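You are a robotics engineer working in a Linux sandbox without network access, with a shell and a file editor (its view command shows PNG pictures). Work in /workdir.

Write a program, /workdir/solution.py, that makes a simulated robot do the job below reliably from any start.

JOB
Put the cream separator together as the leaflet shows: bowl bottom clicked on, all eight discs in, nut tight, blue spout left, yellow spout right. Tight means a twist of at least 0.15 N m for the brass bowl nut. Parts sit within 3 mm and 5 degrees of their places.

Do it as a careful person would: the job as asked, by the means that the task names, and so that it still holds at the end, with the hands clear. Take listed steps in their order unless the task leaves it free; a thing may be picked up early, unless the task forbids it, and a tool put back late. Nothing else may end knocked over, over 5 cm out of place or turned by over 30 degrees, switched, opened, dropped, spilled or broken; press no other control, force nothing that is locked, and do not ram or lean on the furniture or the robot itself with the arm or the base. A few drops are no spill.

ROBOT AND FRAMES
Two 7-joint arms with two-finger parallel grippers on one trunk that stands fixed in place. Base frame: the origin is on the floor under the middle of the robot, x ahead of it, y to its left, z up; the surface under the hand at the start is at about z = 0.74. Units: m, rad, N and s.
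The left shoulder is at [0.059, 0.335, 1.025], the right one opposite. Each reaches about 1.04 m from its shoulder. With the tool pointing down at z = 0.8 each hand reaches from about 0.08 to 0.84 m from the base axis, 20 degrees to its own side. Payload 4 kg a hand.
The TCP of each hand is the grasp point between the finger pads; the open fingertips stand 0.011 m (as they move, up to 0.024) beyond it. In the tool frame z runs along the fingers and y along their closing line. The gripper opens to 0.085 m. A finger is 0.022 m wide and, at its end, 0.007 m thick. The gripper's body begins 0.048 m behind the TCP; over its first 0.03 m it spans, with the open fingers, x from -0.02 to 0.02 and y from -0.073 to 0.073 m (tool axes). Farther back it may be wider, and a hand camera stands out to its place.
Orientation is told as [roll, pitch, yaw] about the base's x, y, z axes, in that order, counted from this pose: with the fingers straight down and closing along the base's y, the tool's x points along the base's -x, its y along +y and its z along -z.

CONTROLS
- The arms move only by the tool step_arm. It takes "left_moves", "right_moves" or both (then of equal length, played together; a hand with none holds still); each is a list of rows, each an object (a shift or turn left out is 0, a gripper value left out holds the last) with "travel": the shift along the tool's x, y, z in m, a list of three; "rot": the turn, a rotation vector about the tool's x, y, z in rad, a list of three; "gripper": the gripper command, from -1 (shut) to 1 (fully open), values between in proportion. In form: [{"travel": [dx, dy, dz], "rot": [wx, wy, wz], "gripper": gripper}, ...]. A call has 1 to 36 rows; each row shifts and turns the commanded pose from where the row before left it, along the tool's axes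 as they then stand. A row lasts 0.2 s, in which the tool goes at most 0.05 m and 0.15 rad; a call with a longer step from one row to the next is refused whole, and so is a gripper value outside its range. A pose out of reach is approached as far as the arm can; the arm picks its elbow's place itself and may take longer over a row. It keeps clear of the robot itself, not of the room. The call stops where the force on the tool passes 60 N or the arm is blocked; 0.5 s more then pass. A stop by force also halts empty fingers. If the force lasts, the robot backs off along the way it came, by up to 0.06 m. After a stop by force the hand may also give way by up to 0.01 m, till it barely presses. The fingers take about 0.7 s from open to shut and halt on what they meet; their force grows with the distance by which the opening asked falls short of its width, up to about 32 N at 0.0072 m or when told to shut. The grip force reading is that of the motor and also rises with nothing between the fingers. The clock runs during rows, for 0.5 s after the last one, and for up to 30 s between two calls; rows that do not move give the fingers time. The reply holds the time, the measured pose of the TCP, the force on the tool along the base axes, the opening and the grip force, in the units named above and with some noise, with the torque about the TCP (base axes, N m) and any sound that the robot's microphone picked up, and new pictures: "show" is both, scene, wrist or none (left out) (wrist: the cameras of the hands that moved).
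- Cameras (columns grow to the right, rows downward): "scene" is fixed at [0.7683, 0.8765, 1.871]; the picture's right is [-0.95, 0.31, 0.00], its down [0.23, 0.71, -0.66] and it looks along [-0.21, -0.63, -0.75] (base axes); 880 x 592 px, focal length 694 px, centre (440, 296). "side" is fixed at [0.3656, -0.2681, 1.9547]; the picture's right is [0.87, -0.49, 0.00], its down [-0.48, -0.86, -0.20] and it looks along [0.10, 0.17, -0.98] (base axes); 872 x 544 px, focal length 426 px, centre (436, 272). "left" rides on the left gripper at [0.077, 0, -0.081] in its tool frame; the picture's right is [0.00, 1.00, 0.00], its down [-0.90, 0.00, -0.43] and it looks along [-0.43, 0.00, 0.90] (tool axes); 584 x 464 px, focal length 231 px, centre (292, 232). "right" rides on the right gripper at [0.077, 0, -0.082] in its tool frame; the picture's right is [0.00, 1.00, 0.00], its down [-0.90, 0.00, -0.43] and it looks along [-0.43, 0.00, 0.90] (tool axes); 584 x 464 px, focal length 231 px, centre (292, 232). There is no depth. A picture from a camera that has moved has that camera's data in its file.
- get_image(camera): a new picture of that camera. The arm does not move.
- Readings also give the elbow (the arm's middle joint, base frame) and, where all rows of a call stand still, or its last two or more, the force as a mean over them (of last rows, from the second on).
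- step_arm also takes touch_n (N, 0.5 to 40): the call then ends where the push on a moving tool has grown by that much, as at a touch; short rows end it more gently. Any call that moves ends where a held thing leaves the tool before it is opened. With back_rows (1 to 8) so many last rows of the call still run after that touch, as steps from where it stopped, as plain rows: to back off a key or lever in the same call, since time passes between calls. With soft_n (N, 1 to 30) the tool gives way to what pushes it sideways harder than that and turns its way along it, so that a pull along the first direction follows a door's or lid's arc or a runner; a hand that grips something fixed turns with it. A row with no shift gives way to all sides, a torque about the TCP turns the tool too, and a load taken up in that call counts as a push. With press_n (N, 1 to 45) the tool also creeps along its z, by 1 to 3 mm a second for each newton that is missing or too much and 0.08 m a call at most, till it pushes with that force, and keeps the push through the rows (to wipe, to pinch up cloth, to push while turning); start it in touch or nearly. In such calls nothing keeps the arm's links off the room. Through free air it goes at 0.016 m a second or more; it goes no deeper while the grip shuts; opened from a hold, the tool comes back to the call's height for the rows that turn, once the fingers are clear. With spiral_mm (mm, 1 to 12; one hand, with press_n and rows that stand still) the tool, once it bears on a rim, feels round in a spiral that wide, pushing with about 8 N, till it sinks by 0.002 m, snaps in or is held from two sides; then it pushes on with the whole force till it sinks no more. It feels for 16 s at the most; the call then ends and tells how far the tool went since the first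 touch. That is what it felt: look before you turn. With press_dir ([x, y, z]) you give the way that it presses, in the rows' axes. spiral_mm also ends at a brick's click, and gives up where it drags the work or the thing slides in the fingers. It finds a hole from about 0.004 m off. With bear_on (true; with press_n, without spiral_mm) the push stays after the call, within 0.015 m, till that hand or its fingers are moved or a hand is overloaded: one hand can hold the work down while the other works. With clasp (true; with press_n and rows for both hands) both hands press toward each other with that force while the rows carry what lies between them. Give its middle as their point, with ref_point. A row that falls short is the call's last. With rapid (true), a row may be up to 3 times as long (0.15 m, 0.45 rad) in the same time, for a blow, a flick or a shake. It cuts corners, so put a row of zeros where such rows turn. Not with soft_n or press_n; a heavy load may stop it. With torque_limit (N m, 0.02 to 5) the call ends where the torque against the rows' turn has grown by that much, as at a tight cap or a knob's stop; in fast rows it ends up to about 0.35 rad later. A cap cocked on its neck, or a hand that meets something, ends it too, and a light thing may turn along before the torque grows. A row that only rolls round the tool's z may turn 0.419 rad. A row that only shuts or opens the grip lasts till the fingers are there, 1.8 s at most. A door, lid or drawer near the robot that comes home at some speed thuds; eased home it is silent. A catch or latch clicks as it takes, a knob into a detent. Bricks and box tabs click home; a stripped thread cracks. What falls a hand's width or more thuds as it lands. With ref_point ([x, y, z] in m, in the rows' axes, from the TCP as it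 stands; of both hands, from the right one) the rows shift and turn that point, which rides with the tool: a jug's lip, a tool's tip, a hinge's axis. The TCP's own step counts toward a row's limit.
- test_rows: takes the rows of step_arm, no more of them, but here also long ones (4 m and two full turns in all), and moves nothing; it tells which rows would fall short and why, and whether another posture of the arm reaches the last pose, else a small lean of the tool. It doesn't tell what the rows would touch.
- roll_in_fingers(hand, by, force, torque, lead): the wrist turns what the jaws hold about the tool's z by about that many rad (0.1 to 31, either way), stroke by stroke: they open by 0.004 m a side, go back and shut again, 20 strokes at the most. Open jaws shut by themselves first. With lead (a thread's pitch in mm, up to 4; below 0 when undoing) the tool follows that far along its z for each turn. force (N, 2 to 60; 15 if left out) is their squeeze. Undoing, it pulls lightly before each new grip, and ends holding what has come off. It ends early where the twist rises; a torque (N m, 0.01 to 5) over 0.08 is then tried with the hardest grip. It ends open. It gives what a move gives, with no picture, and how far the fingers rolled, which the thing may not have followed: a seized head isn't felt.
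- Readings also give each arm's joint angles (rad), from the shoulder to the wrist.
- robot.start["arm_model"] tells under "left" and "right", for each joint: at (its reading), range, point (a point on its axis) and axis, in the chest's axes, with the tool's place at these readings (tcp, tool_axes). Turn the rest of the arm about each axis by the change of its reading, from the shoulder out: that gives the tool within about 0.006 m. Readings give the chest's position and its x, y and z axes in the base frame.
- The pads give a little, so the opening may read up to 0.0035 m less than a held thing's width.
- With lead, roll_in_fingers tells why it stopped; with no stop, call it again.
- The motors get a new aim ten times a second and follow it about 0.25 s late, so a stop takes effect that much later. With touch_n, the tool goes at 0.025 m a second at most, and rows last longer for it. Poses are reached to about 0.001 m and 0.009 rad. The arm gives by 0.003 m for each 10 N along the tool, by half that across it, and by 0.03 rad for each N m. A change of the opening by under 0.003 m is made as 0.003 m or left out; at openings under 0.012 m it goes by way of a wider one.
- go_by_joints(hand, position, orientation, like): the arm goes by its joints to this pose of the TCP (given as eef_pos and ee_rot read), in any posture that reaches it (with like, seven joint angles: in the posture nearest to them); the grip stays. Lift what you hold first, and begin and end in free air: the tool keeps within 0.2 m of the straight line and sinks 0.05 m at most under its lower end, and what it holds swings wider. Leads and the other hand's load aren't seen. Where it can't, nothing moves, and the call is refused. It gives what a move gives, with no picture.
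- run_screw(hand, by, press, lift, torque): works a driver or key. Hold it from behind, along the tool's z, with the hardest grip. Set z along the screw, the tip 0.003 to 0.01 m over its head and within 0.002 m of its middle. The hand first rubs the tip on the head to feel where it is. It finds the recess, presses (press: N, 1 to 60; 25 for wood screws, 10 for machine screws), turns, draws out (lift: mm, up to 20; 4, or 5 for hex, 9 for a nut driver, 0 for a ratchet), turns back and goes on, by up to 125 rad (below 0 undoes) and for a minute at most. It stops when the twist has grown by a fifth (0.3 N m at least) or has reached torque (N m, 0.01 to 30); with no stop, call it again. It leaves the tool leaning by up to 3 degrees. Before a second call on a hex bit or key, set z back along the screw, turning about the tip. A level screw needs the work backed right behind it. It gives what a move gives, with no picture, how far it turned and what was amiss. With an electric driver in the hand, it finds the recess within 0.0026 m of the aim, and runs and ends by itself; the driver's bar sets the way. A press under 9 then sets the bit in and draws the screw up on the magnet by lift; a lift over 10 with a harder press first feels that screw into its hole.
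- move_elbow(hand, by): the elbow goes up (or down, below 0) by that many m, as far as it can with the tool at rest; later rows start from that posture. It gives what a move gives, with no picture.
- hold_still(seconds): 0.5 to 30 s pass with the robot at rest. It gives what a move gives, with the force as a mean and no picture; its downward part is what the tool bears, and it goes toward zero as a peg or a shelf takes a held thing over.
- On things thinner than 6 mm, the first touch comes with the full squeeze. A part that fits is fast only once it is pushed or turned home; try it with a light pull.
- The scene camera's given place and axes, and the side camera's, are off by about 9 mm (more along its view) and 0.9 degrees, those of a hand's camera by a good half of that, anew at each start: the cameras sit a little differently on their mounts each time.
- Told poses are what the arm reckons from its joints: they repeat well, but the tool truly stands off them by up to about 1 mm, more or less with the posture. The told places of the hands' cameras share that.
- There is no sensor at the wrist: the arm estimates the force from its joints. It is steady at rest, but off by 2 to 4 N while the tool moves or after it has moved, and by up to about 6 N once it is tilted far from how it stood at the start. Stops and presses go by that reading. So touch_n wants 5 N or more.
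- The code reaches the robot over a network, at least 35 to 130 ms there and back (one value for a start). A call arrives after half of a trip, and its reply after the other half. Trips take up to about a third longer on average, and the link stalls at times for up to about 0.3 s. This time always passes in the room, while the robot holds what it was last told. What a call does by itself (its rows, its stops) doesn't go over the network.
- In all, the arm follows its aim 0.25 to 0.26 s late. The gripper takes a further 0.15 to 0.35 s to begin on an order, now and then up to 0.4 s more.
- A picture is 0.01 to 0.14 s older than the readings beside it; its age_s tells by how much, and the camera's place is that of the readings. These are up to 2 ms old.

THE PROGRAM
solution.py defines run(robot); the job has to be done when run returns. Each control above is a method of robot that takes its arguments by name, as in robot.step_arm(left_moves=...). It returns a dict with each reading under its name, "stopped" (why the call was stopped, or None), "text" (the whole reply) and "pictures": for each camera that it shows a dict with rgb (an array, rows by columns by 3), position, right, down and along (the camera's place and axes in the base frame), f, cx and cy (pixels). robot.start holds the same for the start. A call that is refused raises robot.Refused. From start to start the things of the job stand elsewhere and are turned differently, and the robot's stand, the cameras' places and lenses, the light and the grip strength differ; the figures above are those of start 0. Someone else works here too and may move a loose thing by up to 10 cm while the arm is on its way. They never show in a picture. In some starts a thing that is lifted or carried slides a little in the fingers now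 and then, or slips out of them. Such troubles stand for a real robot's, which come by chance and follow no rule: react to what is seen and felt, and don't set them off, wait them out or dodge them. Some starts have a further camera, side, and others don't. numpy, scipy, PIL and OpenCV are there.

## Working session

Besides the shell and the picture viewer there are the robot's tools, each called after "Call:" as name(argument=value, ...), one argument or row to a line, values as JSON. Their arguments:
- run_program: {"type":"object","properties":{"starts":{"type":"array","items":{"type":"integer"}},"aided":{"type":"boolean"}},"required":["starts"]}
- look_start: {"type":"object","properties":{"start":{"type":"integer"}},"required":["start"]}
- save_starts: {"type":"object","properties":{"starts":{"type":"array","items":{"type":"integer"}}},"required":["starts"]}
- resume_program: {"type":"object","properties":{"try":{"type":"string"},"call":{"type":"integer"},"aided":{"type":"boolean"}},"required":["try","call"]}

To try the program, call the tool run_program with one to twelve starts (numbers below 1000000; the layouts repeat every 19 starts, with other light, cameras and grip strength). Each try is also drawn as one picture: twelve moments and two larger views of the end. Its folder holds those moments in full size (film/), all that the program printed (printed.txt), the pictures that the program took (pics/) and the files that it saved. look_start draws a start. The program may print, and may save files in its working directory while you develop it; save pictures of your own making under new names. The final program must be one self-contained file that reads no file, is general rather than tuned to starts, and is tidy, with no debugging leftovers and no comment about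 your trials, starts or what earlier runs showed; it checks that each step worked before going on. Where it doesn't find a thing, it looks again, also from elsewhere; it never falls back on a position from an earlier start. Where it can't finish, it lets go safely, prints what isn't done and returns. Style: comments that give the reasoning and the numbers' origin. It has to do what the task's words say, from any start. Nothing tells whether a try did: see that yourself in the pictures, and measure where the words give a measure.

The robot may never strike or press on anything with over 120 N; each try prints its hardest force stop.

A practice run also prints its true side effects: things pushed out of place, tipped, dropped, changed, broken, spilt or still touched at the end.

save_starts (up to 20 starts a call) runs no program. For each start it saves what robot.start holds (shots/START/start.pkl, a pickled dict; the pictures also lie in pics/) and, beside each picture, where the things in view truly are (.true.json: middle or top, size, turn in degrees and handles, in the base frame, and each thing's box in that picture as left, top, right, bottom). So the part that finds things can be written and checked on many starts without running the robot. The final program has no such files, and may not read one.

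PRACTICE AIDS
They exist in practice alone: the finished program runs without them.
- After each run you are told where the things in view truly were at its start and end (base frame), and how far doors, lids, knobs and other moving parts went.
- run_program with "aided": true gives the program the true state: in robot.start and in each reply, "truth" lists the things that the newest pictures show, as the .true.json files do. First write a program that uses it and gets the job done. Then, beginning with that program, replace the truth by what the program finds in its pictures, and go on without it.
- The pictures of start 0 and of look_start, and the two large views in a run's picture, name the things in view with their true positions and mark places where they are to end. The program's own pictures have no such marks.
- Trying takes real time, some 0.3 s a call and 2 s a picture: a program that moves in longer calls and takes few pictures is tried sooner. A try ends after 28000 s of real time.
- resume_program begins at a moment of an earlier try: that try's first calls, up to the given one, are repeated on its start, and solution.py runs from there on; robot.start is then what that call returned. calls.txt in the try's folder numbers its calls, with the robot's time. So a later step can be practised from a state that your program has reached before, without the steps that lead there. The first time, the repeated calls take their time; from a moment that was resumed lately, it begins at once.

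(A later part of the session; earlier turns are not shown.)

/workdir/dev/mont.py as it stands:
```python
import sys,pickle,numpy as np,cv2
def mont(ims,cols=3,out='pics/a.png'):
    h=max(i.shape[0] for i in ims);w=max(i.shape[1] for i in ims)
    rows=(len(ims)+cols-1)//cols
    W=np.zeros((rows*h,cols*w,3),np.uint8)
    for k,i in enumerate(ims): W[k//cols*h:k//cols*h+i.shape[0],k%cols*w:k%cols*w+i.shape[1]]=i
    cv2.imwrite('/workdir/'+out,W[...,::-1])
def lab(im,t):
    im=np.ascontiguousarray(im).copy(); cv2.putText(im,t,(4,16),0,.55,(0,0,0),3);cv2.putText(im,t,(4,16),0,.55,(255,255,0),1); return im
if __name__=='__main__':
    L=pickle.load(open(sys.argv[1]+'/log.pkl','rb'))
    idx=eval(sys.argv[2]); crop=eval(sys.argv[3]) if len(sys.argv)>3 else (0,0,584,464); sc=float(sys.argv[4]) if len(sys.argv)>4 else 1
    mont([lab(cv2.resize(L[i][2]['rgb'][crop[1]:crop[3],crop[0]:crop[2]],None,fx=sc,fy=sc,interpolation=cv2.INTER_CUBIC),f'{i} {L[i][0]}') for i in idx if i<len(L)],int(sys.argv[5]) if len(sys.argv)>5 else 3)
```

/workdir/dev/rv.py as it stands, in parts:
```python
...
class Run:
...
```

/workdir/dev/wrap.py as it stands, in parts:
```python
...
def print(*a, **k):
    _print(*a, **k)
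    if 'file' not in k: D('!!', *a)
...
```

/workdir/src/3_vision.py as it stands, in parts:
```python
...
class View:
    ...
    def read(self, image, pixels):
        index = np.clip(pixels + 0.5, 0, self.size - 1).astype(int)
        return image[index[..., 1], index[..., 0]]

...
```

```bash
cd /workdir && cat dev/wrap.py dev/rv.py dev/an.sh dev/build.sh dev/ed.py; ls; nproc; free -g
```

```text
# ===== dev wrapper =====
import pickle, time, traceback, sys
np.set_printoptions(precision=1, suppress=True, linewidth=200)
_LOGF = open('dev.txt', 'w'); _T0 = time.time(); _V = []; _J = []
def D(*a): print('[%d|%d]' % (_J[0].hands[0].readings.get('t', 0), time.time() - _T0), *a, file=_LOGF, flush=True)
def desc(p):
    l, f = lean_and_facing(p); return '(%.3f,%.3f,%.3f f%d l%d)' % (*place(p), f / DEG, norm(l) / DEG)
_NAMES = {'rubber ring': RING, 'top disc': TOP_DISC, 'separator disc': DISC, 'hood': HOOD, 'blue': BLUE, 'yellow': YELLOW, 'chamber': CHAMBER, 'red float': FLOAT, 'tank': TANK, 'nut': NUT, 'plug': PLUG, 'bottom': BOTTOM}
_TR = [[]]
def terr(th):
    best = None
    for t in _TR[0]:
        k = next((k for n, k in _NAMES.items() if n in t['name']), None)
        if k is th.kind and 'centre' in t:
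            c = moved(th.pose, (th.kind.middle + [.0275 * (k.span > 0), 0, 0])[None])[0]; e = c - t['centre']
            if best is None or norm(e) < norm(best[0]): best = e, t
    return 'no truth' if best is None else 'err %s tilt %.1f/%s' % (best[0] / MM, tilt(th.pose) / DEG, best[1].get('tilt'))
_look = Hand.look
def look(self):
    r = self.robot.get_image(camera=self.side); _TR[0] = r.get('truth', []); p = r['pictures'][self.side]
    v = View(p, self); v.n = len(_V)
    _V.append(dict(side=self.side, picture=dict(p, rgb=cv2.imencode('.png', p['rgb'])[1]), st={k: x for k, x in self.readings.items() if k.startswith(self.side)}, truth=_TR[0], by=sys._getframe(1).f_code.co_name + '<' + sys._getframe(2).f_code.co_name,
                   things=[(t.kind.name, t.pose.copy(), t.fitted, t is self.load) for t in (_J[0].scene.things if _J[0].scene else [])], mount=self.mount, camera=self.camera, brown=self.brown))
    return v
Hand.look = look
def hook(cls, name, after):
    f = getattr(cls, name)
    def g(self, *a, **k):
        r = f(self, *a, **k)
        try: after(self, r, *a, **k)
        except Exception as e: D('hook error', name, repr(e))
        return r
    setattr(cls, name, g)
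_match = match; _M = [0]
def match(*a, **k):
    _M[0] = _match(*a, **k); _M[1:] = [a[0].pose.copy()]; return _M[0]
def fitnow(th, v): return '%.2f v%d' % (_match(replace(th), [v], _J[0].scene.but(th)), v.n)
hook(Job, 'take_stock', lambda s, r, v: D('survey', [(place(h.mount) / MM, rotation_vector(h.mount) / DEG * 10) for h in s.hands], 'missing', [t.kind.name for t in s.missing], 'propped', [t.kind.name for t in s.scene.things if t.propped], 'base', place(s.scene.fitted()[0].pose) / MM, 'n', len(s.scene.things)))
hook(Job, 'choose', lambda s, r, th, st, holder=None, to_seat=True: D('  held' if holder else th.kind.name.upper(), r.hand.side, 'c%.1f' % r.cost, desc(r.start), desc(r.end), 'seat' if r.final else 'STOP'))
hook(Job, 'inspect', lambda s, r, h, th, like: D('  inspect v%d' % (len(_V) - 1), terr(th)))
_ff = Job.find_in_fingers
def ff(s, h, v):
    a = inverse(h.grip.pose); m = h.load.kind.middle[None]
    try: _ff(s, h, v)
    finally:
        b = inverse(h.grip.pose)
        D('  fingers', fitnow(h.load, v), terr(h.load), 'op %.1f' % (h.opening / MM), 'chg', (moved(b, m) - moved(a, m))[0] / MM, '%.1f' % (norm(rotation_vector(b @ inverse(a))) / DEG))
Job.find_in_fingers = ff
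_fh = Job.find_host
def fh(s, v, st):
    b = place(s.scene.fitted()[0].pose).copy(); _fh(s, v, st); a = place(s.scene.fitted()[0].pose); D('  host %.2f' % _M[0], 'moved', (a - b)[:2] / MM, 'at', a[:2] / MM)
Job.find_host = fh
def off(h): return (place(h.load.pose) - place(_J[0].scene.seat(_J[0].to_do[0], 0))) / MM if h.load else ''
hook(Job, 'lower', lambda s, r, h, *a: D('  lower', 'TOUCH' if r else '', off(h), h.reading('wrist_force')))
hook(Job, 'feel_in', lambda s, r, h, *a: D('  SPIRAL', off(h), h.readings['stopped'] and h.readings['stopped'][:70]))
Job.report = lambda s, th, seen, fit, views: D('  check%d %.2f v%d' % (len(views), fit, len(_V) - 1), 'off', (seen.middle - th.middle) / MM, 'tilt %.1f' % (tilt(seen.pose) / DEG), 'turn %d' % (wrap(heading(seen.pose) - heading(th.pose)) / DEG) * int(th.aimed), 'seat', terr(th))
hook(Job, 'search', lambda s, r: D('  FOUND', [(t.kind.name, t.middle / MM, round(tilt(t.pose) / DEG), t.propped) for t in s.scene.things[-1:]]))
hook(Job, 'nudge', lambda s, r, *a: D('  NUDGE'))
hook(Job, 'click', lambda s, r, *a: D('  click'))
def why(s, g):
    poses = s.path(g); poses = poses[np.unique(np.linspace(0, len(poses) - 1, 37).round().astype(int))]
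    try: return s.robot.test_rows(**{s.side + '_moves': rows_between(poses)})['text'].replace('\n', ' ')[:170]
    except Exception as e: return repr(e)[:150]
hook(Hand, 'can_follow', lambda s, r, g: r or D('  CANNOT', s.side, desc(g[0]), desc(g[-1]), why(s, g)))
def noted(s, r, reply, aim=None):
    x = [l[:150] for l in reply['text'].split('\n') if l.startswith(('heard', 'fingers rolled')) or ('stopped' in l and 'as was asked' not in l and 'sank' not in l)]
    if x: D('    ', x)
hook(Hand, 'note', noted)
_print = print
def print(*a, **k):
    _print(*a, **k)
    if 'file' not in k: D('!!', *a)
_glide = Hand.glide; _E = []
def glide(s, *g, **k):
    d = norm(place(g[-1]) - place(s.pose)); r = _glide(s, *g, **k); e = inverse(g[-1]) @ s.pose
    if not r: _E.append((d / MM, norm(place(e)) / MM, norm(rotation_vector(e)) / DEG))
    return r
Hand.glide = glide
_init = Job.__init__
def init(s, robot): _init(s, robot); _J.append(s)
Job.__init__ = init
_run = run
def run(robot):
    try: _run(robot)
    except BaseException: D(traceback.format_exc()); _print(traceback.format_exc()[-150:])
    finally:
        for r in _V: r['mount'] = next(h.mount for h in _J[0].hands if h.side == r['side'])
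        pickle.dump(_V, open('views.pkl', 'wb')); pickle.dump(_E, open('errs.pkl', 'wb'))
"""views of real-solution runs"""
import sys,pickle,glob,time,numpy as np
sys.path.insert(0,'/workdir/dev')
from mont import mont,lab
for f in sorted(glob.glob('/workdir/src/[1-7]_*.py')): exec(compile(open(f).read(),f,'exec'))
np.set_printoptions(precision=1,suppress=True,linewidth=200)
KINDS={k.name:k for k in list(globals().values()) if isinstance(k,Kind)}
class Run:
    def __init__(s,run):
        s.dir=glob.glob(f'/workdir/runs/{run}')[0]; s.L=pickle.load(open(s.dir+'/views.pkl','rb'))
        s.hands={}
        for side in ('left','right'):
            h=s.hands[side]=Hand(None,{},side); last=[r for r in s.L if r['side']==side]
            if last: h.mount=last[-1]['mount']; h.camera=last[-1]['camera']
    def rgb(s,n): return cv2.imdecode(s.L[n]['picture']['rgb'],1)
    def view(s,n):
        r=s.L[n]; h=s.hands[r['side']]; h.readings=r['st']; h.brown=h.brown
        v=View(dict(r['picture'],rgb=s.rgb(n)),h); v.rgb=s.rgb(n); v.n=n; return v
    def things(s,n):
        out=[]
        for name,pose,fitted,held in s.L[n]['things']:
            t=Thing(KINDS[name],pose.copy(),fitted); t.held=held; out.append(t)
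        return out
def over(v,things,sc=2,crop=None,others=None,mask=False,gap=4):
    im=v.rgb.copy()
    if mask: im[~v.free]=(im[~v.free]*.6+[0,80,0]).astype(np.uint8)
    im=cv2.resize(im,None,fx=sc,fy=sc,interpolation=cv2.INTER_CUBIC)
    for t in things:
        P,n=v.lines(t,[o for o in (others or things) if o is not t],gap)
        for x,y in ((v.project(P)[0]+.5)*sc-.5).round().astype(int): im[max(y-(sc>2),0):y+1,max(x-(sc>2),0):x+1]=(255,0,255)
    if crop is not None: im=im[int(max(crop[1],0)*sc):int(crop[3]*sc),int(max(crop[0],0)*sc):int(crop[2]*sc)]
    return im
def zoom(v,t,size=420,others=None,k=1.05,draw=True):
    u,d=v.project(t.middle); r=min(t.kind.bound*v.focal/d*k,290); sc=size/(2*r)
    return over(v,([t] if draw is True else draw or []),sc,(u[0]-r,u[1]-r,u[0]+r,u[1]+r),others)[:size,:size]
def sheet(ims,cols,path='/tmp/o.png',names=None):
    H=max(i.shape[0] for i in ims); W=max(i.shape[1] for i in ims); rows=-(-len(ims)//cols)
    out=np.zeros((rows*H,cols*W,3),np.uint8)
    for n,i in enumerate(ims):
        y,x=n//cols*H,n%cols*W; out[y:y+i.shape[0],x:x+i.shape[1]]=i
        if names: cv2.putText(out,str(names[n]),(x+3,y+14),0,.45,(255,255,0),1,cv2.LINE_AA)
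    cv2.imwrite(path,out[...,::-1])
#!/bin/sh
# anomalies of runs: an.sh 020 [width]
for d in /workdir/runs/$1*; do echo "== $(basename $d) $(grep '^\[' $d/dev.txt | tail -1 | cut -d' ' -f1)"
awk '/^\[[0-9|]*\] [A-Z]/{cur=$2 $3} /!!|NUDGE|CANNOT|SPIRAL|STOP|FOUND|heard|Error|hook error|stopped:/ && !/heard: snap|torque asked/{ $1=$1; print cur ": " $0}' $d/dev.txt | uniq -f2 | cut -c1-${2:-190} | head -${3:-14}; done
#!/bin/sh
# usage: build.sh [dev [extra.py]]
cd /workdir
cat src/[1-9]_*.py > solution.py
if [ "$1" = dev ]; then cat dev/wrap.py $2 >> solution.py; fi
python3 -m py_compile solution.py && rm -rf __pycache__
def sub(p, pairs):
    p='/workdir/'+p; s=open(p).read()
    for a,b in pairs:
        assert s.count(a)==1,(p,a[:80],s.count(a))
        s=s.replace(a,b)
    open(p,'w').write(s)
dev
pics
runs
shots
solution.py
src
start0
2
               total        used        free      shared  buff/cache   available
Mem:               3           0           3           0           0           3
Swap:              0           0           0
```

```bash
cd /workdir && dev/an.sh 022 170 22; df -h /workdir | tail -1; ls runs | tail -12
```

```text
== 022_start39 [880|1814]
BOWLBOTTOM: [118|196] SPIRAL [ 1.4 0.7 62.6] stopped in row 2 (right hand): it sank and bears again, or is held fro
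RUBBERRING: [162|307] !! rubber ring: the rubber ring isn't seen in the fingers
RUBBERRING: [169|326] !! rubber ring: stopped in row 18 (right hand): the held thing left the tool; the commanded pose is now the measured one
RUBBERRING: [184|357] CANNOT right (0.589,-0.254,0.965 f-65 l15) (0.589,-0.254,0.965 f-65 l15) right hand would fall short: row 8, 9, 10 (row 8: joint 6, 7 at its end (1 
RUBBERRING: [184|359] CANNOT right (0.614,-0.307,0.967 f-65 l0) (0.614,-0.307,0.967 f-65 l0) right hand would fall short: row 8, 9, 10 (row 8: joint 6, 7 at its end (1 is
RUBBERRING: [184|360] CANNOT right (0.566,-0.203,0.948 f-65 l29) (0.566,-0.203,0.948 f-65 l29) right hand would fall short: row 10, 11, 12 (row 10: joint 6, 7 at its end 
RUBBERRING: [188|368] FOUND [('rubber ring', array([ 803.3, -181.9, 742.5]), 0, False)]
RUBBERRING: [211|414] !! rubber ring: no way found to bring the rubber ring to its place
RUBBERRING: [216|428] !! rubber ring: stopped in row 2 (left hand): the held thing left the tool; the commanded pose is now the measured one
RUBBERRING: [227|455] CANNOT right (0.718,-0.135,0.948 f-28 l29) (0.718,-0.135,0.948 f-28 l29) right hand would fall short: row 14, 15 (row 14: joint 7 at its end (1 is a
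RUBBERRING: [230|460] FOUND [('rubber ring', array([ 802.3, -172.8, 742.5]), 0, False)]
HOODleft: [617|1129] !! hood: stopped in row 4 (left hand): the held thing left the tool; the commanded pose is now the measured one
HOODleft: [630|1139] FOUND [('hood', array([685.7, 206.2, 784. ]), 0, False)]
NUTright: [880|1812] !! nut: the right hand can't get a view of the nut
NUTright: [880|1814] !! Gave up: the nut wouldn't go in. Not done: nut, blue spout, yellow spout, float chamber, float, tank, plug
== 022_start40 [65|114]
: [65|106] !! bowl bottom: no way found to bring the bowl bottom to its place
: [65|114] !! Gave up: the bowl bottom wouldn't go in. Not done: bowl bottom, rubber ring, disc, disc, disc, disc, disc, disc, disc, disc, top disc, hood, nut, blue spout
== 022_start41 [1024|1905]
DISCleft: [415|866] SPIRAL [ -0.5 -0. 106.8] stopped in row 2 (left hand): it sank and bears again, or is held from
DISCleft: [437|886] !! disc: the fingers shut to 0 mm, which isn't the disc
DISCleft: [447|896] !! disc: not where it was: disc
DISCleft: [460|905] FOUND [('disc', array([607.5, 407.9, 753. ]), 0, False)]
NUTleft: [802|1686] !! the nut doesn't sit well
PLUGright: [1024|1905] !! The separator is put together.
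== 022_start42 [384|744]
BOWLBOTTOM: [131|236] SPIRAL [ 0.3 -7.4 89.7] None
BOWLBOTTOM: [149|287] SPIRAL [ 4.8 -11.4 86.7] None
BOWLBOTTOM: [167|331] SPIRAL [-1.2 -7.6 75.7] stopped in row 2 (left hand): it sank and bears again, or is held from
BOWLBOTTOM: [183|361] !! the bowl bottom doesn't sit well
BOWLBOTTOM: [201|400] !! bowl bottom: the bowl bottom didn't click
BOWLBOTTOM: [202|403] !! bowl bottom: the left hand can't get a view of the bowl bottom
BOWLBOTTOM: [213|427] !! the bowl bottom doesn't sit well
BOWLBOTTOM: [233|469] !! bowl bottom: the bowl bottom didn't click
BOWLBOTTOM: [234|472] !! bowl bottom: the left hand can't get a view of the bowl bottom
BOWLBOTTOM: [245|498] !! the bowl bottom doesn't sit well
BOWLBOTTOM: [264|533] !! bowl bottom: the bowl bottom didn't click
BOWLBOTTOM: [265|536] !! bowl bottom: the left hand can't get a view of the bowl bottom
BOWLBOTTOM: [276|557] !! the bowl bottom doesn't sit well
BOWLBOTTOM: [293|586] !! bowl bottom: the bowl bottom didn't click
BOWLBOTTOM: [295|589] !! bowl bottom: the left hand can't get a view of the bowl bottom
BOWLBOTTOM: [306|611] !! the bowl bottom doesn't sit well
BOWLBOTTOM: [323|643] !! bowl bottom: the bowl bottom didn't click
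BOWLBOTTOM: [325|646] !! bowl bottom: the left hand can't get a view of the bowl bottom
BOWLBOTTOM: [336|667] !! the bowl bottom doesn't sit well
BOWLBOTTOM: [353|695] !! bowl bottom: the bowl bottom didn't click
BOWLBOTTOM: [354|698] !! bowl bottom: the left hand can't get a view of the bowl bottom
BOWLBOTTOM: [365|718] !! the bowl bottom doesn't sit well
== 022_start43 [1104|2068]
DISCright: [283|612] !! the disc doesn't sit well
DISCleft: [409|852] CANNOT left (0.572,-0.093,0.964 f40 l0) (0.592,-0.059,0.944 f-99 l0) left hand would fall short: row 14, 15, 16, 17, 18, 19 (row 14: joint 7 at its en
DISCleft: [409|853] CANNOT left (0.572,-0.093,0.964 f40 l0) (0.596,-0.036,0.936 f-99 l14) left hand would fall short: row 16, 17, 18, 19, 20, 21 (row 16: joint 7 at its e
DISCleft: [415|857] !! the disc doesn't sit well
DISCleft: [498|988] SPIRAL [ -3.2 1.6 112. ] stopped in row 2 (left hand): it sank and bears again, or is held from
DISCleft: [540|1053] CANNOT left (0.597,-0.037,0.954 f-99 l15) (0.597,-0.037,0.954 f-99 l15) left hand would fall short: row 15, 16, 17, 18, 19, 20 (row 15: joint 7 at it
DISCleft: [540|1053] CANNOT left (0.593,-0.059,0.962 f-99 l0) (0.593,-0.059,0.962 f-99 l0) left hand would fall short: row 13, 14, 15, 16, 17, 18 (row 13: joint 7 at its 
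DISCleft: [546|1058] !! the disc doesn't sit well
TOPDISC: [581|1112] CANNOT left (0.595,-0.036,0.967 f-100 l15) (0.595,-0.036,0.967 f-100 l15) left hand would fall short: row 12, 13, 14, 15, 16, 17 (row 12: joint 7 at i
TOPDISC: [581|1113] CANNOT left (0.601,-0.064,0.976 f-130 l0) (0.601,-0.064,0.976 f-130 l0) left hand would fall short: row 11, 12, 13, 14, 15, 16, 17, 18, 19, 20 (row 11
TOPDISC: [581|1114] CANNOT left (0.599,-0.016,0.953 f-100 l29) (0.599,-0.016,0.953 f-100 l29) left hand would fall short: row 14, 15, 16, 17, 18, 19 (row 14: joint 7 at i
TOPDISC: [581|1115] CANNOT left (0.584,-0.081,0.978 f-160 l15) (0.584,-0.081,0.978 f-160 l15) left hand would fall short: row 11, 12, 13, 14, 15, 16, 17, 18, 19, 20, 21, 
TOPDISC: [581|1115] CANNOT left (0.585,-0.083,0.978 f-130 l14) (0.585,-0.083,0.978 f-130 l14) left hand would fall short: row 11, 12, 13, 14, 15, 16, 17, 18, 19 (row 11: 
TOPDISC: [581|1115] !! top disc: the left hand can't get a view of the top disc
TOPDISC: [592|1123] !! the top disc doesn't sit well
HOODleft: [626|1200] SPIRAL [-0.8 -0.8 77.7] stopped in row 2 (left hand): it sank and bears again, or is held from
BLUESPOUT: [852|1787] !! blue spout: the fingers met something on the way to the blue spout
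BLUESPOUT: [864|1798] !! blue spout: not where it was: blue spout
BLUESPOUT: [877|1807] FOUND [('blue spout', array([ 480.1, -268.2, 786. ]), 0, False)]
TANKright: [1064|2009] !! the tank doesn't sit well
PLUGright: [1104|2068] !! The separator is put together.
== 022_start44 [1136|1965]
RUBBERRING: [143|236] !! rubber ring: stopped in row 4 (left hand): the held thing left the tool; the commanded pose is now the measured one
RUBBERRING: [158|263] FOUND [('rubber ring', array([509.9, 481.7, 742.5]), 0, False)]
DISCleft: [484|906] !! disc: the fingers shut to 0 mm, which isn't the disc
DISCleft: [494|914] !! disc: not where it was: disc
DISCleft: [506|923] FOUND [('disc', array([277.7, 380. , 753. ]), 0, False)]
DISCright: [527|943] !! disc: stopped in row 4 (right hand): the held thing left the tool; the commanded pose is now the measured one
DISCright: [544|959] FOUND [('disc', array([276.2, 398.4, 753. ]), 0, False)]
NUTright: [847|1638] !! the nut doesn't sit well
YELLOWSPOUT: [939|1725] !! the yellow spout doesn't sit well
FLOATCHAMBER: [952|1736] !! float chamber: stopped in row 4 (right hand): the held thing left the tool; the commanded pose is now the measured one
FLOATCHAMBER: [966|1746] FOUND [('float chamber', array([ 611.3, -210. , 760. ]), 0, False)]
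PLUGright: [1118|1945] SPIRAL [ -4.9 -3.8 215.5] None
PLUGright: [1131|1962] !! the plug doesn't sit well
PLUGright: [1136|1965] !! The separator is put together.
== 022_start45 [1076|2404]
RUBBERRING: [174|295] !! rubber ring: the fingers shut to 0 mm, which isn't the rubber ring
RUBBERRING: [186|318] !! rubber ring: not where it was: rubber ring
RUBBERRING: [199|343] FOUND [('rubber ring', array([621.4, 491.5, 742.5]), 0, False)]
DISCleft: [297|586] CANNOT left (0.517,-0.034,0.965 f10 l0) (0.551,-0.014,0.920 f-129 l0) left hand would fall short: row 13, 14, 15, 16, 17, 18, 19, 20 (row 13: joint 7 
DISCleft: [297|588] CANNOT left (0.517,-0.034,0.965 f10 l0) (0.566,0.003,0.912 f-129 l15) left hand would fall short: row 14, 15, 16, 17, 18, 19, 20, 21, 22 (row 14: join
DISCleft: [297|589] CANNOT left (0.517,-0.034,0.965 f10 l0) (0.541,-0.010,0.920 f-99 l0) left hand would fall short: row 13, 14, 15, 16 (row 13: joint 6, 7 at its end (1 
DISCleft: [297|590] CANNOT left (0.517,-0.034,0.965 f10 l0) (0.540,-0.028,0.977 f-129 l0) left hand would fall short: row 13, 14, 15, 16, 17, 18, 19, 20 (row 13: joint 7 
DISCleft: [297|592] CANNOT left (0.517,-0.034,0.965 f10 l0) (0.545,0.013,0.912 f-99 l15) left hand would fall short: row 15, 16, 17, 18 (row 15: joint 6, 7 at its end (1 
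DISCleft: [297|592] !! disc: the left hand can't get a view of the disc
DISCleft: [350|705] CANNOT left (0.517,-0.034,0.971 f9 l0) (0.552,-0.014,0.926 f-130 l0) left hand would fall short: row 13, 14, 15, 16, 17, 18, 19, 20 (row 13: joint 6, 
DISCleft: [350|707] CANNOT left (0.517,-0.034,0.971 f9 l0) (0.566,0.003,0.918 f-130 l15) left hand would fall short: row 14, 15, 16, 17, 18, 19, 20, 21, 22 (row 14: joint
DISCleft: [350|708] CANNOT left (0.517,-0.034,0.946 f9 l0) (0.542,-0.010,0.926 f-100 l0) left hand would fall short: row 12, 13, 14, 15 (row 12: joint 6, 7 at its end (1 
DISCleft: [350|709] CANNOT left (0.517,-0.034,0.946 f9 l0) (0.540,-0.028,0.983 f-130 l0) left hand would fall short: row 12, 13, 14, 15, 16, 17, 18, 19 (row 12: joint 6, 
DISCleft: [350|710] CANNOT left (0.517,-0.034,0.946 f9 l0) (0.546,0.013,0.918 f-100 l15) left hand would fall short: row 14, 15, 16, 17 (row 14: joint 6, 7 at its end (1 
DISCleft: [350|710] !! disc: the left hand can't get a view of the disc
DISCleft: [364|730] !! the disc doesn't sit well
DISCleft: [403|810] CANNOT left (0.518,-0.034,0.952 f10 l0) (0.552,-0.014,0.932 f-129 l0) left hand would fall short: row 12, 13, 14, 15, 16, 17, 18, 19 (row 12: joint 7 
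DISCleft: [403|812] CANNOT left (0.518,-0.034,0.952 f10 l0) (0.536,-0.032,0.934 f-129 l15) left hand would fall short: row 14, 15, 16, 17, 18, 19, 20, 21 (row 14: joint 6
DISCleft: [403|813] CANNOT left (0.518,-0.034,0.952 f10 l0) (0.566,0.003,0.924 f-129 l15) left hand would fall short: row 13, 14, 15, 16, 17, 18, 19, 20, 21 (row 13: join
DISCleft: [403|814] CANNOT left (0.518,-0.034,0.952 f10 l0) (0.542,-0.010,0.932 f-99 l0) left hand would fall short: row 12, 13, 14, 15 (row 12: joint 7 at its end (1 is 
DISCleft: [403|814] CANNOT left (0.518,-0.034,0.952 f10 l0) (0.540,-0.028,0.989 f-129 l0) left hand would fall short: row 12, 13, 14, 15, 16, 17, 18, 19 (row 12: joint 7 
DISCleft: [403|814] !! disc: the left hand can't get a view of the disc
== 022_start46 [1218|2413]
BOWLBOTTOM: [121|182] SPIRAL [ 2. -1.2 63.5] stopped in row 2 (left hand): it sank and bears again, or is held from
BOWLBOTTOM: [124|189] CANNOT left (0.530,-0.065,0.949 f-61 l82) (0.475,0.033,0.871 f-61 l82) left hand would fall short: row 6 (row 6: joint 6, 7 at its end (1 is at the 
RUBBERRING: [216|406] NUDGE
DISCright: [400|796] CANNOT left (0.456,0.272,0.890 f0 l0) (0.538,-0.080,0.892 f-59 l0) left hand would fall short: row 21, 22, 23, 24 (row 21: joint 1 at its end (1 is a
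DISCright: [400|797] CANNOT left (0.453,0.272,0.890 f0 l9) (0.537,-0.077,0.892 f-59 l9) left hand would fall short: row 22, 23, 24 (row 22: joint 1 at its end (1 is at th
DISCright: [435|850] SPIRAL [ -2.4 -1.6 106.5] stopped in row 2 (right hand): it sank and bears again, or is held fro
DISCright: [443|860] CANNOT right (0.521,-0.070,0.971 f-24 l0) (0.521,-0.070,0.951 f-24 l0) right hand would fall short: row 18 (row 18: joint 6, 7 at its end (1 is at th
DISCright: [443|861] CANNOT right (0.543,-0.080,0.953 f-24 l15) (0.543,-0.080,0.953 f-24 l15) right hand would fall short: row 19, 20 (row 19: joint 6, 7 at its end (1 is
DISCright: [443|862] CANNOT right (0.501,-0.060,0.962 f-24 l15) (0.501,-0.060,0.942 f-24 l15) right hand would fall short: row 20 (row 20: joint 6, 7 at its end (1 is at 
DISCright: [443|862] CANNOT right (0.538,-0.078,1.008 f-24 l0) (0.538,-0.078,1.008 f-24 l0) right hand would fall short: row 17, 18 (row 17: joint 6, 7 at its end (1 is a
DISCright: [451|869] CANNOT left (0.373,0.316,0.890 f0 l0) (0.541,-0.079,0.898 f-59 l0) left hand would fall short: row 21, 22, 23, 24 (row 21: joint 1 at its end (1 is a
DISCright: [490|919] CANNOT left (0.523,0.464,0.890 f0 l0) (0.538,-0.080,0.904 f-59 l0) left hand would fall short: row 24, 25, 26, 27 (row 24: joint 1 at its end (1 is a
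DISCright: [490|920] CANNOT left (0.519,0.464,0.890 f0 l9) (0.536,-0.076,0.904 f-59 l9) left hand would fall short: row 25, 26, 27 (row 25: joint 1 at its end (1 is at th
DISCright: [490|921] CANNOT left (0.517,0.464,0.890 f0 l15) (0.533,-0.077,0.904 f-30 l14) left hand would fall short: row 25, 26, 27 (row 25: joint 1 at its end (1 is at 
DISCright: [490|922] CANNOT left (0.527,0.464,0.890 f0 l9) (0.541,-0.077,0.904 f45 l9) left hand would fall short: row 24, 25, 26, 27 (row 24: joint 1 at its end (1 is at
DISCright: [490|923] CANNOT left (0.529,0.464,0.890 f0 l15) (0.534,-0.084,0.904 f-135 l14) left hand would fall short: row 27, 28, 29, 30, 31, 32, 33, 35, 36 (row 27: joi
DISCleft: [490|924] DISC left c1.3 (0.523,0.464,0.785 f0 l0) (0.440,0.100,0.785 f-59 l0) STOP
DISCleft: [506|941] CANNOT left (0.538,-0.080,0.995 f-29 l0) (0.538,-0.080,0.905 f-29 l0) left hand would fall short: row 12, 13, 14, 15 (row 12: joint 1 at its end (1 is
DISCleft: [506|942] held left c1.3 (0.523,0.464,0.820 f0 l0) (0.440,0.100,0.786 f-14 l0) STOP
DISCright: [562|1021] CANNOT left (0.604,0.175,0.893 f0 l0) (0.539,-0.080,0.913 f-59 l0) left hand would fall short: row 21, 22, 23, 24, 25, 26 (row 21: joint 1 at its en
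DISCright: [562|1022] CANNOT left (0.599,0.175,0.893 f0 l12) (0.534,-0.078,0.913 f-30 l12) left hand would fall short: row 23, 24, 25, 26 (row 23: joint 1 at its end (1 i
TOPDISC: [597|1069] CANNOT left (0.655,0.334,0.948 f0 l0) (0.540,-0.080,0.924 f-59 l0) left hand would fall short: row 23, 24, 25, 26, 27 (row 23: joint 1 at its end (1 i
/dev/vda        252G  3.6G   78G   5% /
020_start38
021_start34
021_start37
021_start38
022_start39
022_start40
022_start41
022_start42
022_start43
022_start44
022_start45
022_start46
```

```bash
cd /workdir && cat > /tmp/a.py <<'E'
exec(open('dev/rv.py').read())
np.set_printoptions(precision=2)
R=Run('022_start45')
for n,r in enumerate(R.L[:75]):
    s=r['side']; st=r['st']
    if s=='left': print(n,r['by'][:22].ljust(22),np.array(st[s+'_joint angles']),np.array(st[s+'_eef_pos']),np.array(st[s+'_elbow']))
import pickle
st=pickle.load(open(glob.glob('shots/*/start.pkl')[0],'rb'))
m=st['arm_model']
for s in ('left','right'):
    print(s, {k:v for k,v in m[s].items() if k!='joints'} if isinstance(m[s],dict) else '')
    for j in (m[s]['joints'] if isinstance(m[s],dict) else m[s]): print(j)
E
python3 /tmp/a.py
```

```text
0 survey<assemble        [-0.37  0.08  0.18  1.78 -0.05  1.11  0.22] [0.4  0.52 1.05] [0.09 0.35 1.44]
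1 survey<assemble        [-0.04 -0.12 -0.21  2.    0.    1.08 -0.16] [0.36 0.28 1.04] [0.01 0.33 1.44]
2 survey<assemble        [-0.22  0.18 -0.01  1.74  0.03  0.79 -0.06] [0.55 0.44 1.05] [0.13 0.35 1.44]
3 survey<assemble        [ 0.12  0.24 -0.22  1.67  0.12  0.8  -0.14] [0.56 0.18 1.05] [0.16 0.32 1.43]
4 survey<assemble        [ 0.49  0.39 -0.31  1.44  0.25  0.99 -0.34] [ 0.5  -0.02  1.05] [0.2  0.26 1.41]
5 survey<assemble        [ 0.25  0.67 -0.76  1.1   0.35  1.51  1.37] [0.48 0.   1.04] [0.31 0.27 1.36]
6 survey<assemble        [ 0.73  0.55  0.09  1.14  0.04  1.49 -1.88] [0.48 0.02 1.04] [0.23 0.19 1.38]
19 look_at<look_round     [ 0.09  0.59  0.2   2.19  0.   -0.14 -0.21] [0.55 0.39 0.81] [0.29 0.32 1.38]
20 look_at<look_round     [ 0.14  0.81  0.44  1.39 -0.38  1.03 -1.1 ] [0.62 0.39 0.84] [0.37 0.29 1.31]
21 look_at<look_round     [ 0.09  0.59  0.21  2.19  0.07 -0.14 -0.28] [0.56 0.39 0.81] [0.29 0.31 1.37]
22 look_at<look_round     [ 0.11  0.81  0.39  1.38 -0.33  1.02 -1.14] [0.62 0.39 0.84] [0.36 0.3  1.31]
23 look_at<look_round     [-0.34  0.79 -0.25  1.41  0.22  0.96  1.  ] [0.6  0.44 0.84] [0.34 0.43 1.32]
24 look_at<search         [ 0.3   0.63  0.48  1.33 -0.03  1.18 -1.29] [0.61 0.39 0.97] [0.3  0.26 1.36]
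25 look_at<search         [-0.55  0.63 -0.32  1.31 -0.07  1.18  1.38] [0.6  0.46 0.96] [0.27 0.46 1.37]
26 look_at<look_round     [-1.17  1.04 -0.89  2.3  -0.3  -0.64  1.16] [0.54 0.49 0.8 ] [0.19 0.67 1.24]
27 look_at<look_round     [ 0.13  0.92  0.77  1.33 -0.65  1.16 -0.52] [0.62 0.47 0.84] [0.39 0.29 1.28]
28 take<attempt           [-0.9   0.96 -0.79  2.15 -0.37 -0.57  1.02] [0.61 0.46 0.8 ] [0.27 0.6  1.27]
29 aim<insert             [ 0.06  0.56 -0.64  1.94 -0.88 -0.09  1.21] [ 0.56 -0.03  0.95] [0.28 0.32 1.38]
30 aim<insert             [ 0.02  0.9  -0.88  2.14 -0.55 -0.61  1.02] [ 0.51 -0.05  0.85] [0.38 0.33 1.29]
31 look_at<look_round     [-0.23  0.85 -0.97  2.33 -0.42 -0.63  0.99] [0.48 0.03 0.86] [0.36 0.41 1.31]
32 look_at<look_round     [ 0.53  0.79 -0.6   1.33 -2.41 -1.18  1.44] [ 0.5  -0.05  0.9 ] [0.32 0.19 1.32]
33 look_at<look_round     [-0.12  0.87 -1.1   1.8  -2.24 -1.07  2.86] [0.44 0.1  0.84] [0.38 0.38 1.3 ]
34 take<attempt           [-0.05  0.94 -1.06  1.75 -2.2  -1.05  2.83] [0.45 0.09 0.82] [0.4  0.36 1.28]
35 aim<insert             [ 0.11  0.91 -1.2   1.19 -2.31 -1.52  3.04] [0.51 0.01 0.97] [0.39 0.3  1.29]
36 look_at<look_round     [ 0.14  1.03 -1.23  1.18 -2.2  -1.49  2.98] [ 0.53 -0.01  0.92] [0.42 0.29 1.25]
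37 look_at<look_round     [ 0.26  0.95 -0.98  1.13 -2.39 -1.41  1.83] [ 0.52 -0.03  0.92] [0.39 0.25 1.27]
38 look_at<look_round     [ 0.26  0.95 -0.99  1.13 -2.39 -1.41  1.83] [ 0.52 -0.03  0.92] [0.39 0.25 1.27]
39 look_at<look_round     [ 0.39  0.92 -0.73  1.   -2.57 -1.4   0.74] [ 0.53 -0.05  0.92] [0.37 0.21 1.28]
40 look_at<look_round     [-0.14  0.92 -1.33  2.04 -2.1  -1.11  2.5 ] [0.35 0.1  0.84] [0.38 0.39 1.29]
41 take<attempt           [-0.07  0.96 -1.25  1.99 -2.06 -1.08  2.49] [0.36 0.09 0.82] [0.4  0.36 1.27]
42 aim<insert             [ 0.1   0.96 -1.31  1.17 -2.22 -1.59  2.99] [0.51 0.01 0.97] [0.4  0.31 1.27]
43 look_at<look_round     [ 0.15  1.04 -1.27  1.16 -2.17 -1.52  2.97] [ 0.53 -0.01  0.93] [0.42 0.29 1.24]
44 look_at<look_round     [ 0.25  0.97 -1.05  1.11 -2.33 -1.46  1.82] [ 0.52 -0.03  0.93] [0.39 0.25 1.27]
45 look_at<look_round     [ 0.25  0.97 -1.05  1.11 -2.34 -1.46  1.82] [ 0.52 -0.03  0.93] [0.4  0.25 1.27]
46 look_at<look_round     [ 0.36  0.94 -0.8   1.   -2.52 -1.42  0.73] [ 0.54 -0.05  0.93] [0.38 0.22 1.28]
47 look_at<look_round     [ 0.16  1.05 -1.26  1.14 -2.17 -1.54  2.99] [ 0.53 -0.01  0.93] [0.42 0.28 1.24]
48 look_at<look_round     [-0.34  0.81 -1.11  1.93 -2.25 -0.99  1.95] [0.44 0.19 0.84] [0.34 0.44 1.32]
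49 take<attempt           [-0.31  0.88 -1.06  1.88 -2.21 -0.99  1.97] [0.46 0.19 0.82] [0.36 0.44 1.3 ]
50 aim<insert             [ 0.1   0.97 -1.31  1.17 -2.22 -1.59  2.98] [0.52 0.01 0.97] [0.4  0.31 1.27]
51 look_at<look_round     [ 0.14  1.04 -1.28  1.17 -2.17 -1.52  2.97] [ 0.53 -0.01  0.93] [0.42 0.29 1.24]
52 look_at<look_round     [ 0.25  0.96 -1.06  1.1  -2.34 -1.47  1.81] [ 0.52 -0.03  0.93] [0.39 0.25 1.27]
53 look_at<look_round     [ 0.25  0.96 -1.06  1.1  -2.34 -1.47  1.82] [ 0.52 -0.03  0.93] [0.39 0.25 1.27]
54 look_at<look_round     [ 0.36  0.93 -0.8   0.99 -2.52 -1.43  0.72] [ 0.53 -0.05  0.93] [0.38 0.22 1.28]
55 look_at<look_round     [ 0.16  1.04 -1.26  1.13 -2.17 -1.55  2.99] [ 0.53 -0.01  0.93] [0.42 0.28 1.24]
56 look_at<look_round     [-0.32  0.69 -1.16  2.18 -2.26 -0.86  1.73] [0.35 0.18 0.84] [0.31 0.42 1.35]
57 take<attempt           [-0.28  0.76 -1.09  2.15 -2.19 -0.85  1.73] [0.37 0.18 0.82] [0.33 0.42 1.33]
58 aim<insert             [ 0.1   0.97 -1.33  1.17 -2.2  -1.59  2.98] [0.52 0.01 0.97] [0.4  0.31 1.27]
59 look_at<look_round     [ 0.15  1.04 -1.29  1.15 -2.16 -1.55  2.98] [ 0.53 -0.01  0.94] [0.42 0.29 1.24]
60 look_at<look_round     [ 0.25  0.97 -1.07  1.09 -2.33 -1.49  1.82] [ 0.52 -0.03  0.94] [0.39 0.25 1.27]
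61 look_at<look_round     [ 0.26  0.97 -1.08  1.08 -2.33 -1.5   1.82] [ 0.52 -0.04  0.94] [0.39 0.25 1.27]
62 look_at<look_round     [ 0.36  0.93 -0.82  0.98 -2.51 -1.45  0.72] [ 0.53 -0.05  0.94] [0.38 0.22 1.28]
63 look_at<look_round     [-0.67  0.85 -1.24  2.01 -2.17 -1.04  2.09] [0.43 0.29 0.84] [0.3  0.53 1.31]
64 take<attempt           [-0.61  0.91 -1.17  1.96 -2.13 -1.03  2.1 ] [0.46 0.29 0.82] [0.32 0.53 1.29]
65 aim<insert             [ 0.09  0.98 -1.36  1.18 -2.18 -1.6   2.96] [0.51 0.01 0.97] [0.41 0.31 1.26]
66 look_at<look_round     [ 0.15  1.04 -1.32  1.13 -2.15 -1.58  2.97] [ 0.53 -0.01  0.94] [0.42 0.29 1.24]
67 look_at<look_round     [-0.76  0.72 -1.3   2.3  -2.18 -0.89  1.94] [0.34 0.29 0.84] [0.25 0.53 1.35]
68 take<attempt           [-0.69  0.78 -1.2   2.26 -2.1  -0.86  1.93] [0.36 0.29 0.82] [0.28 0.52 1.33]
69 aim<insert             [ 0.09  0.98 -1.36  1.19 -2.18 -1.59  2.96] [0.51 0.01 0.97] [0.41 0.31 1.26]
70 look_at<look_round     [ 0.14  1.03 -1.32  1.13 -2.15 -1.58  2.97] [ 0.53 -0.01  0.95] [0.42 0.29 1.25]
71 look_at<look_round     [-1.13  0.77 -1.37  2.3  -2.15 -0.95  2.25] [0.33 0.39 0.84] [0.17 0.59 1.33]
72 take<attempt           [-1.04  0.83 -1.27  2.26 -2.07 -0.93  2.2 ] [0.35 0.39 0.82] [0.21 0.6  1.31]
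73 aim<insert             [ 0.08  0.98 -1.36  1.2  -2.18 -1.59  2.96] [0.52 0.01 0.97] [0.41 0.31 1.26]
74 look_at<look_round     [ 0.14  1.03 -1.33  1.12 -2.15 -1.59  2.97] [ 0.53 -0.01  0.96] [0.41 0.29 1.25]
left {'at': [0.40439, 0.30665, 0.87074, 1.36939, -0.23283, 1.57097, -2.69845], 'range': [[-3.05433, 3.05433], [-2.19911, 2.19911], [-3.05433, 3.05433], [0.03491, 2.53073], [-3.05433, 3.05433], [-2.04204, 2.04204], [-3.05433, 3.05433]], 'point': [[0.06, 0.33, -0.1284], [0.0621, 0.3349, 0.0], [0.123, 0.3158, 0.2006], [0.184, 0.2852, 0.3997], [0.375, 0.3689, 0.3982], [0.4708, 0.4141, 0.3982], [0.4709, 0.414, 0.2308]], 'axis': [[0.0, 0.0, -1.0], [0.3935, 0.9193, 0.0], [0.2774, -0.1188, 0.9534], [-0.4168, 0.8792, 0.2308], [0.9036, 0.4283, 0.0001], [-0.4283, 0.9036, 0.0002], [-0.0001, 0.0001, -1.0]], 'slides': [False, False, False, False, False, False, False], 'tcp': [0.4709, 0.414, 0.0887], 'tool_axes': [[-1.0, 0.0005, 0.0001], [0.0005, 1.0, 0.0001], [-0.0001, 0.0001, -1.0]]}Traceback (most recent call last):
  File "/tmp/a.py", line 12, in <module>
    for j in (m[s]['joints'] if isinstance(m[s],dict) else m[s]): print(j)
              ~~~~^^^^^^^^^^
KeyError: 'joints'
```

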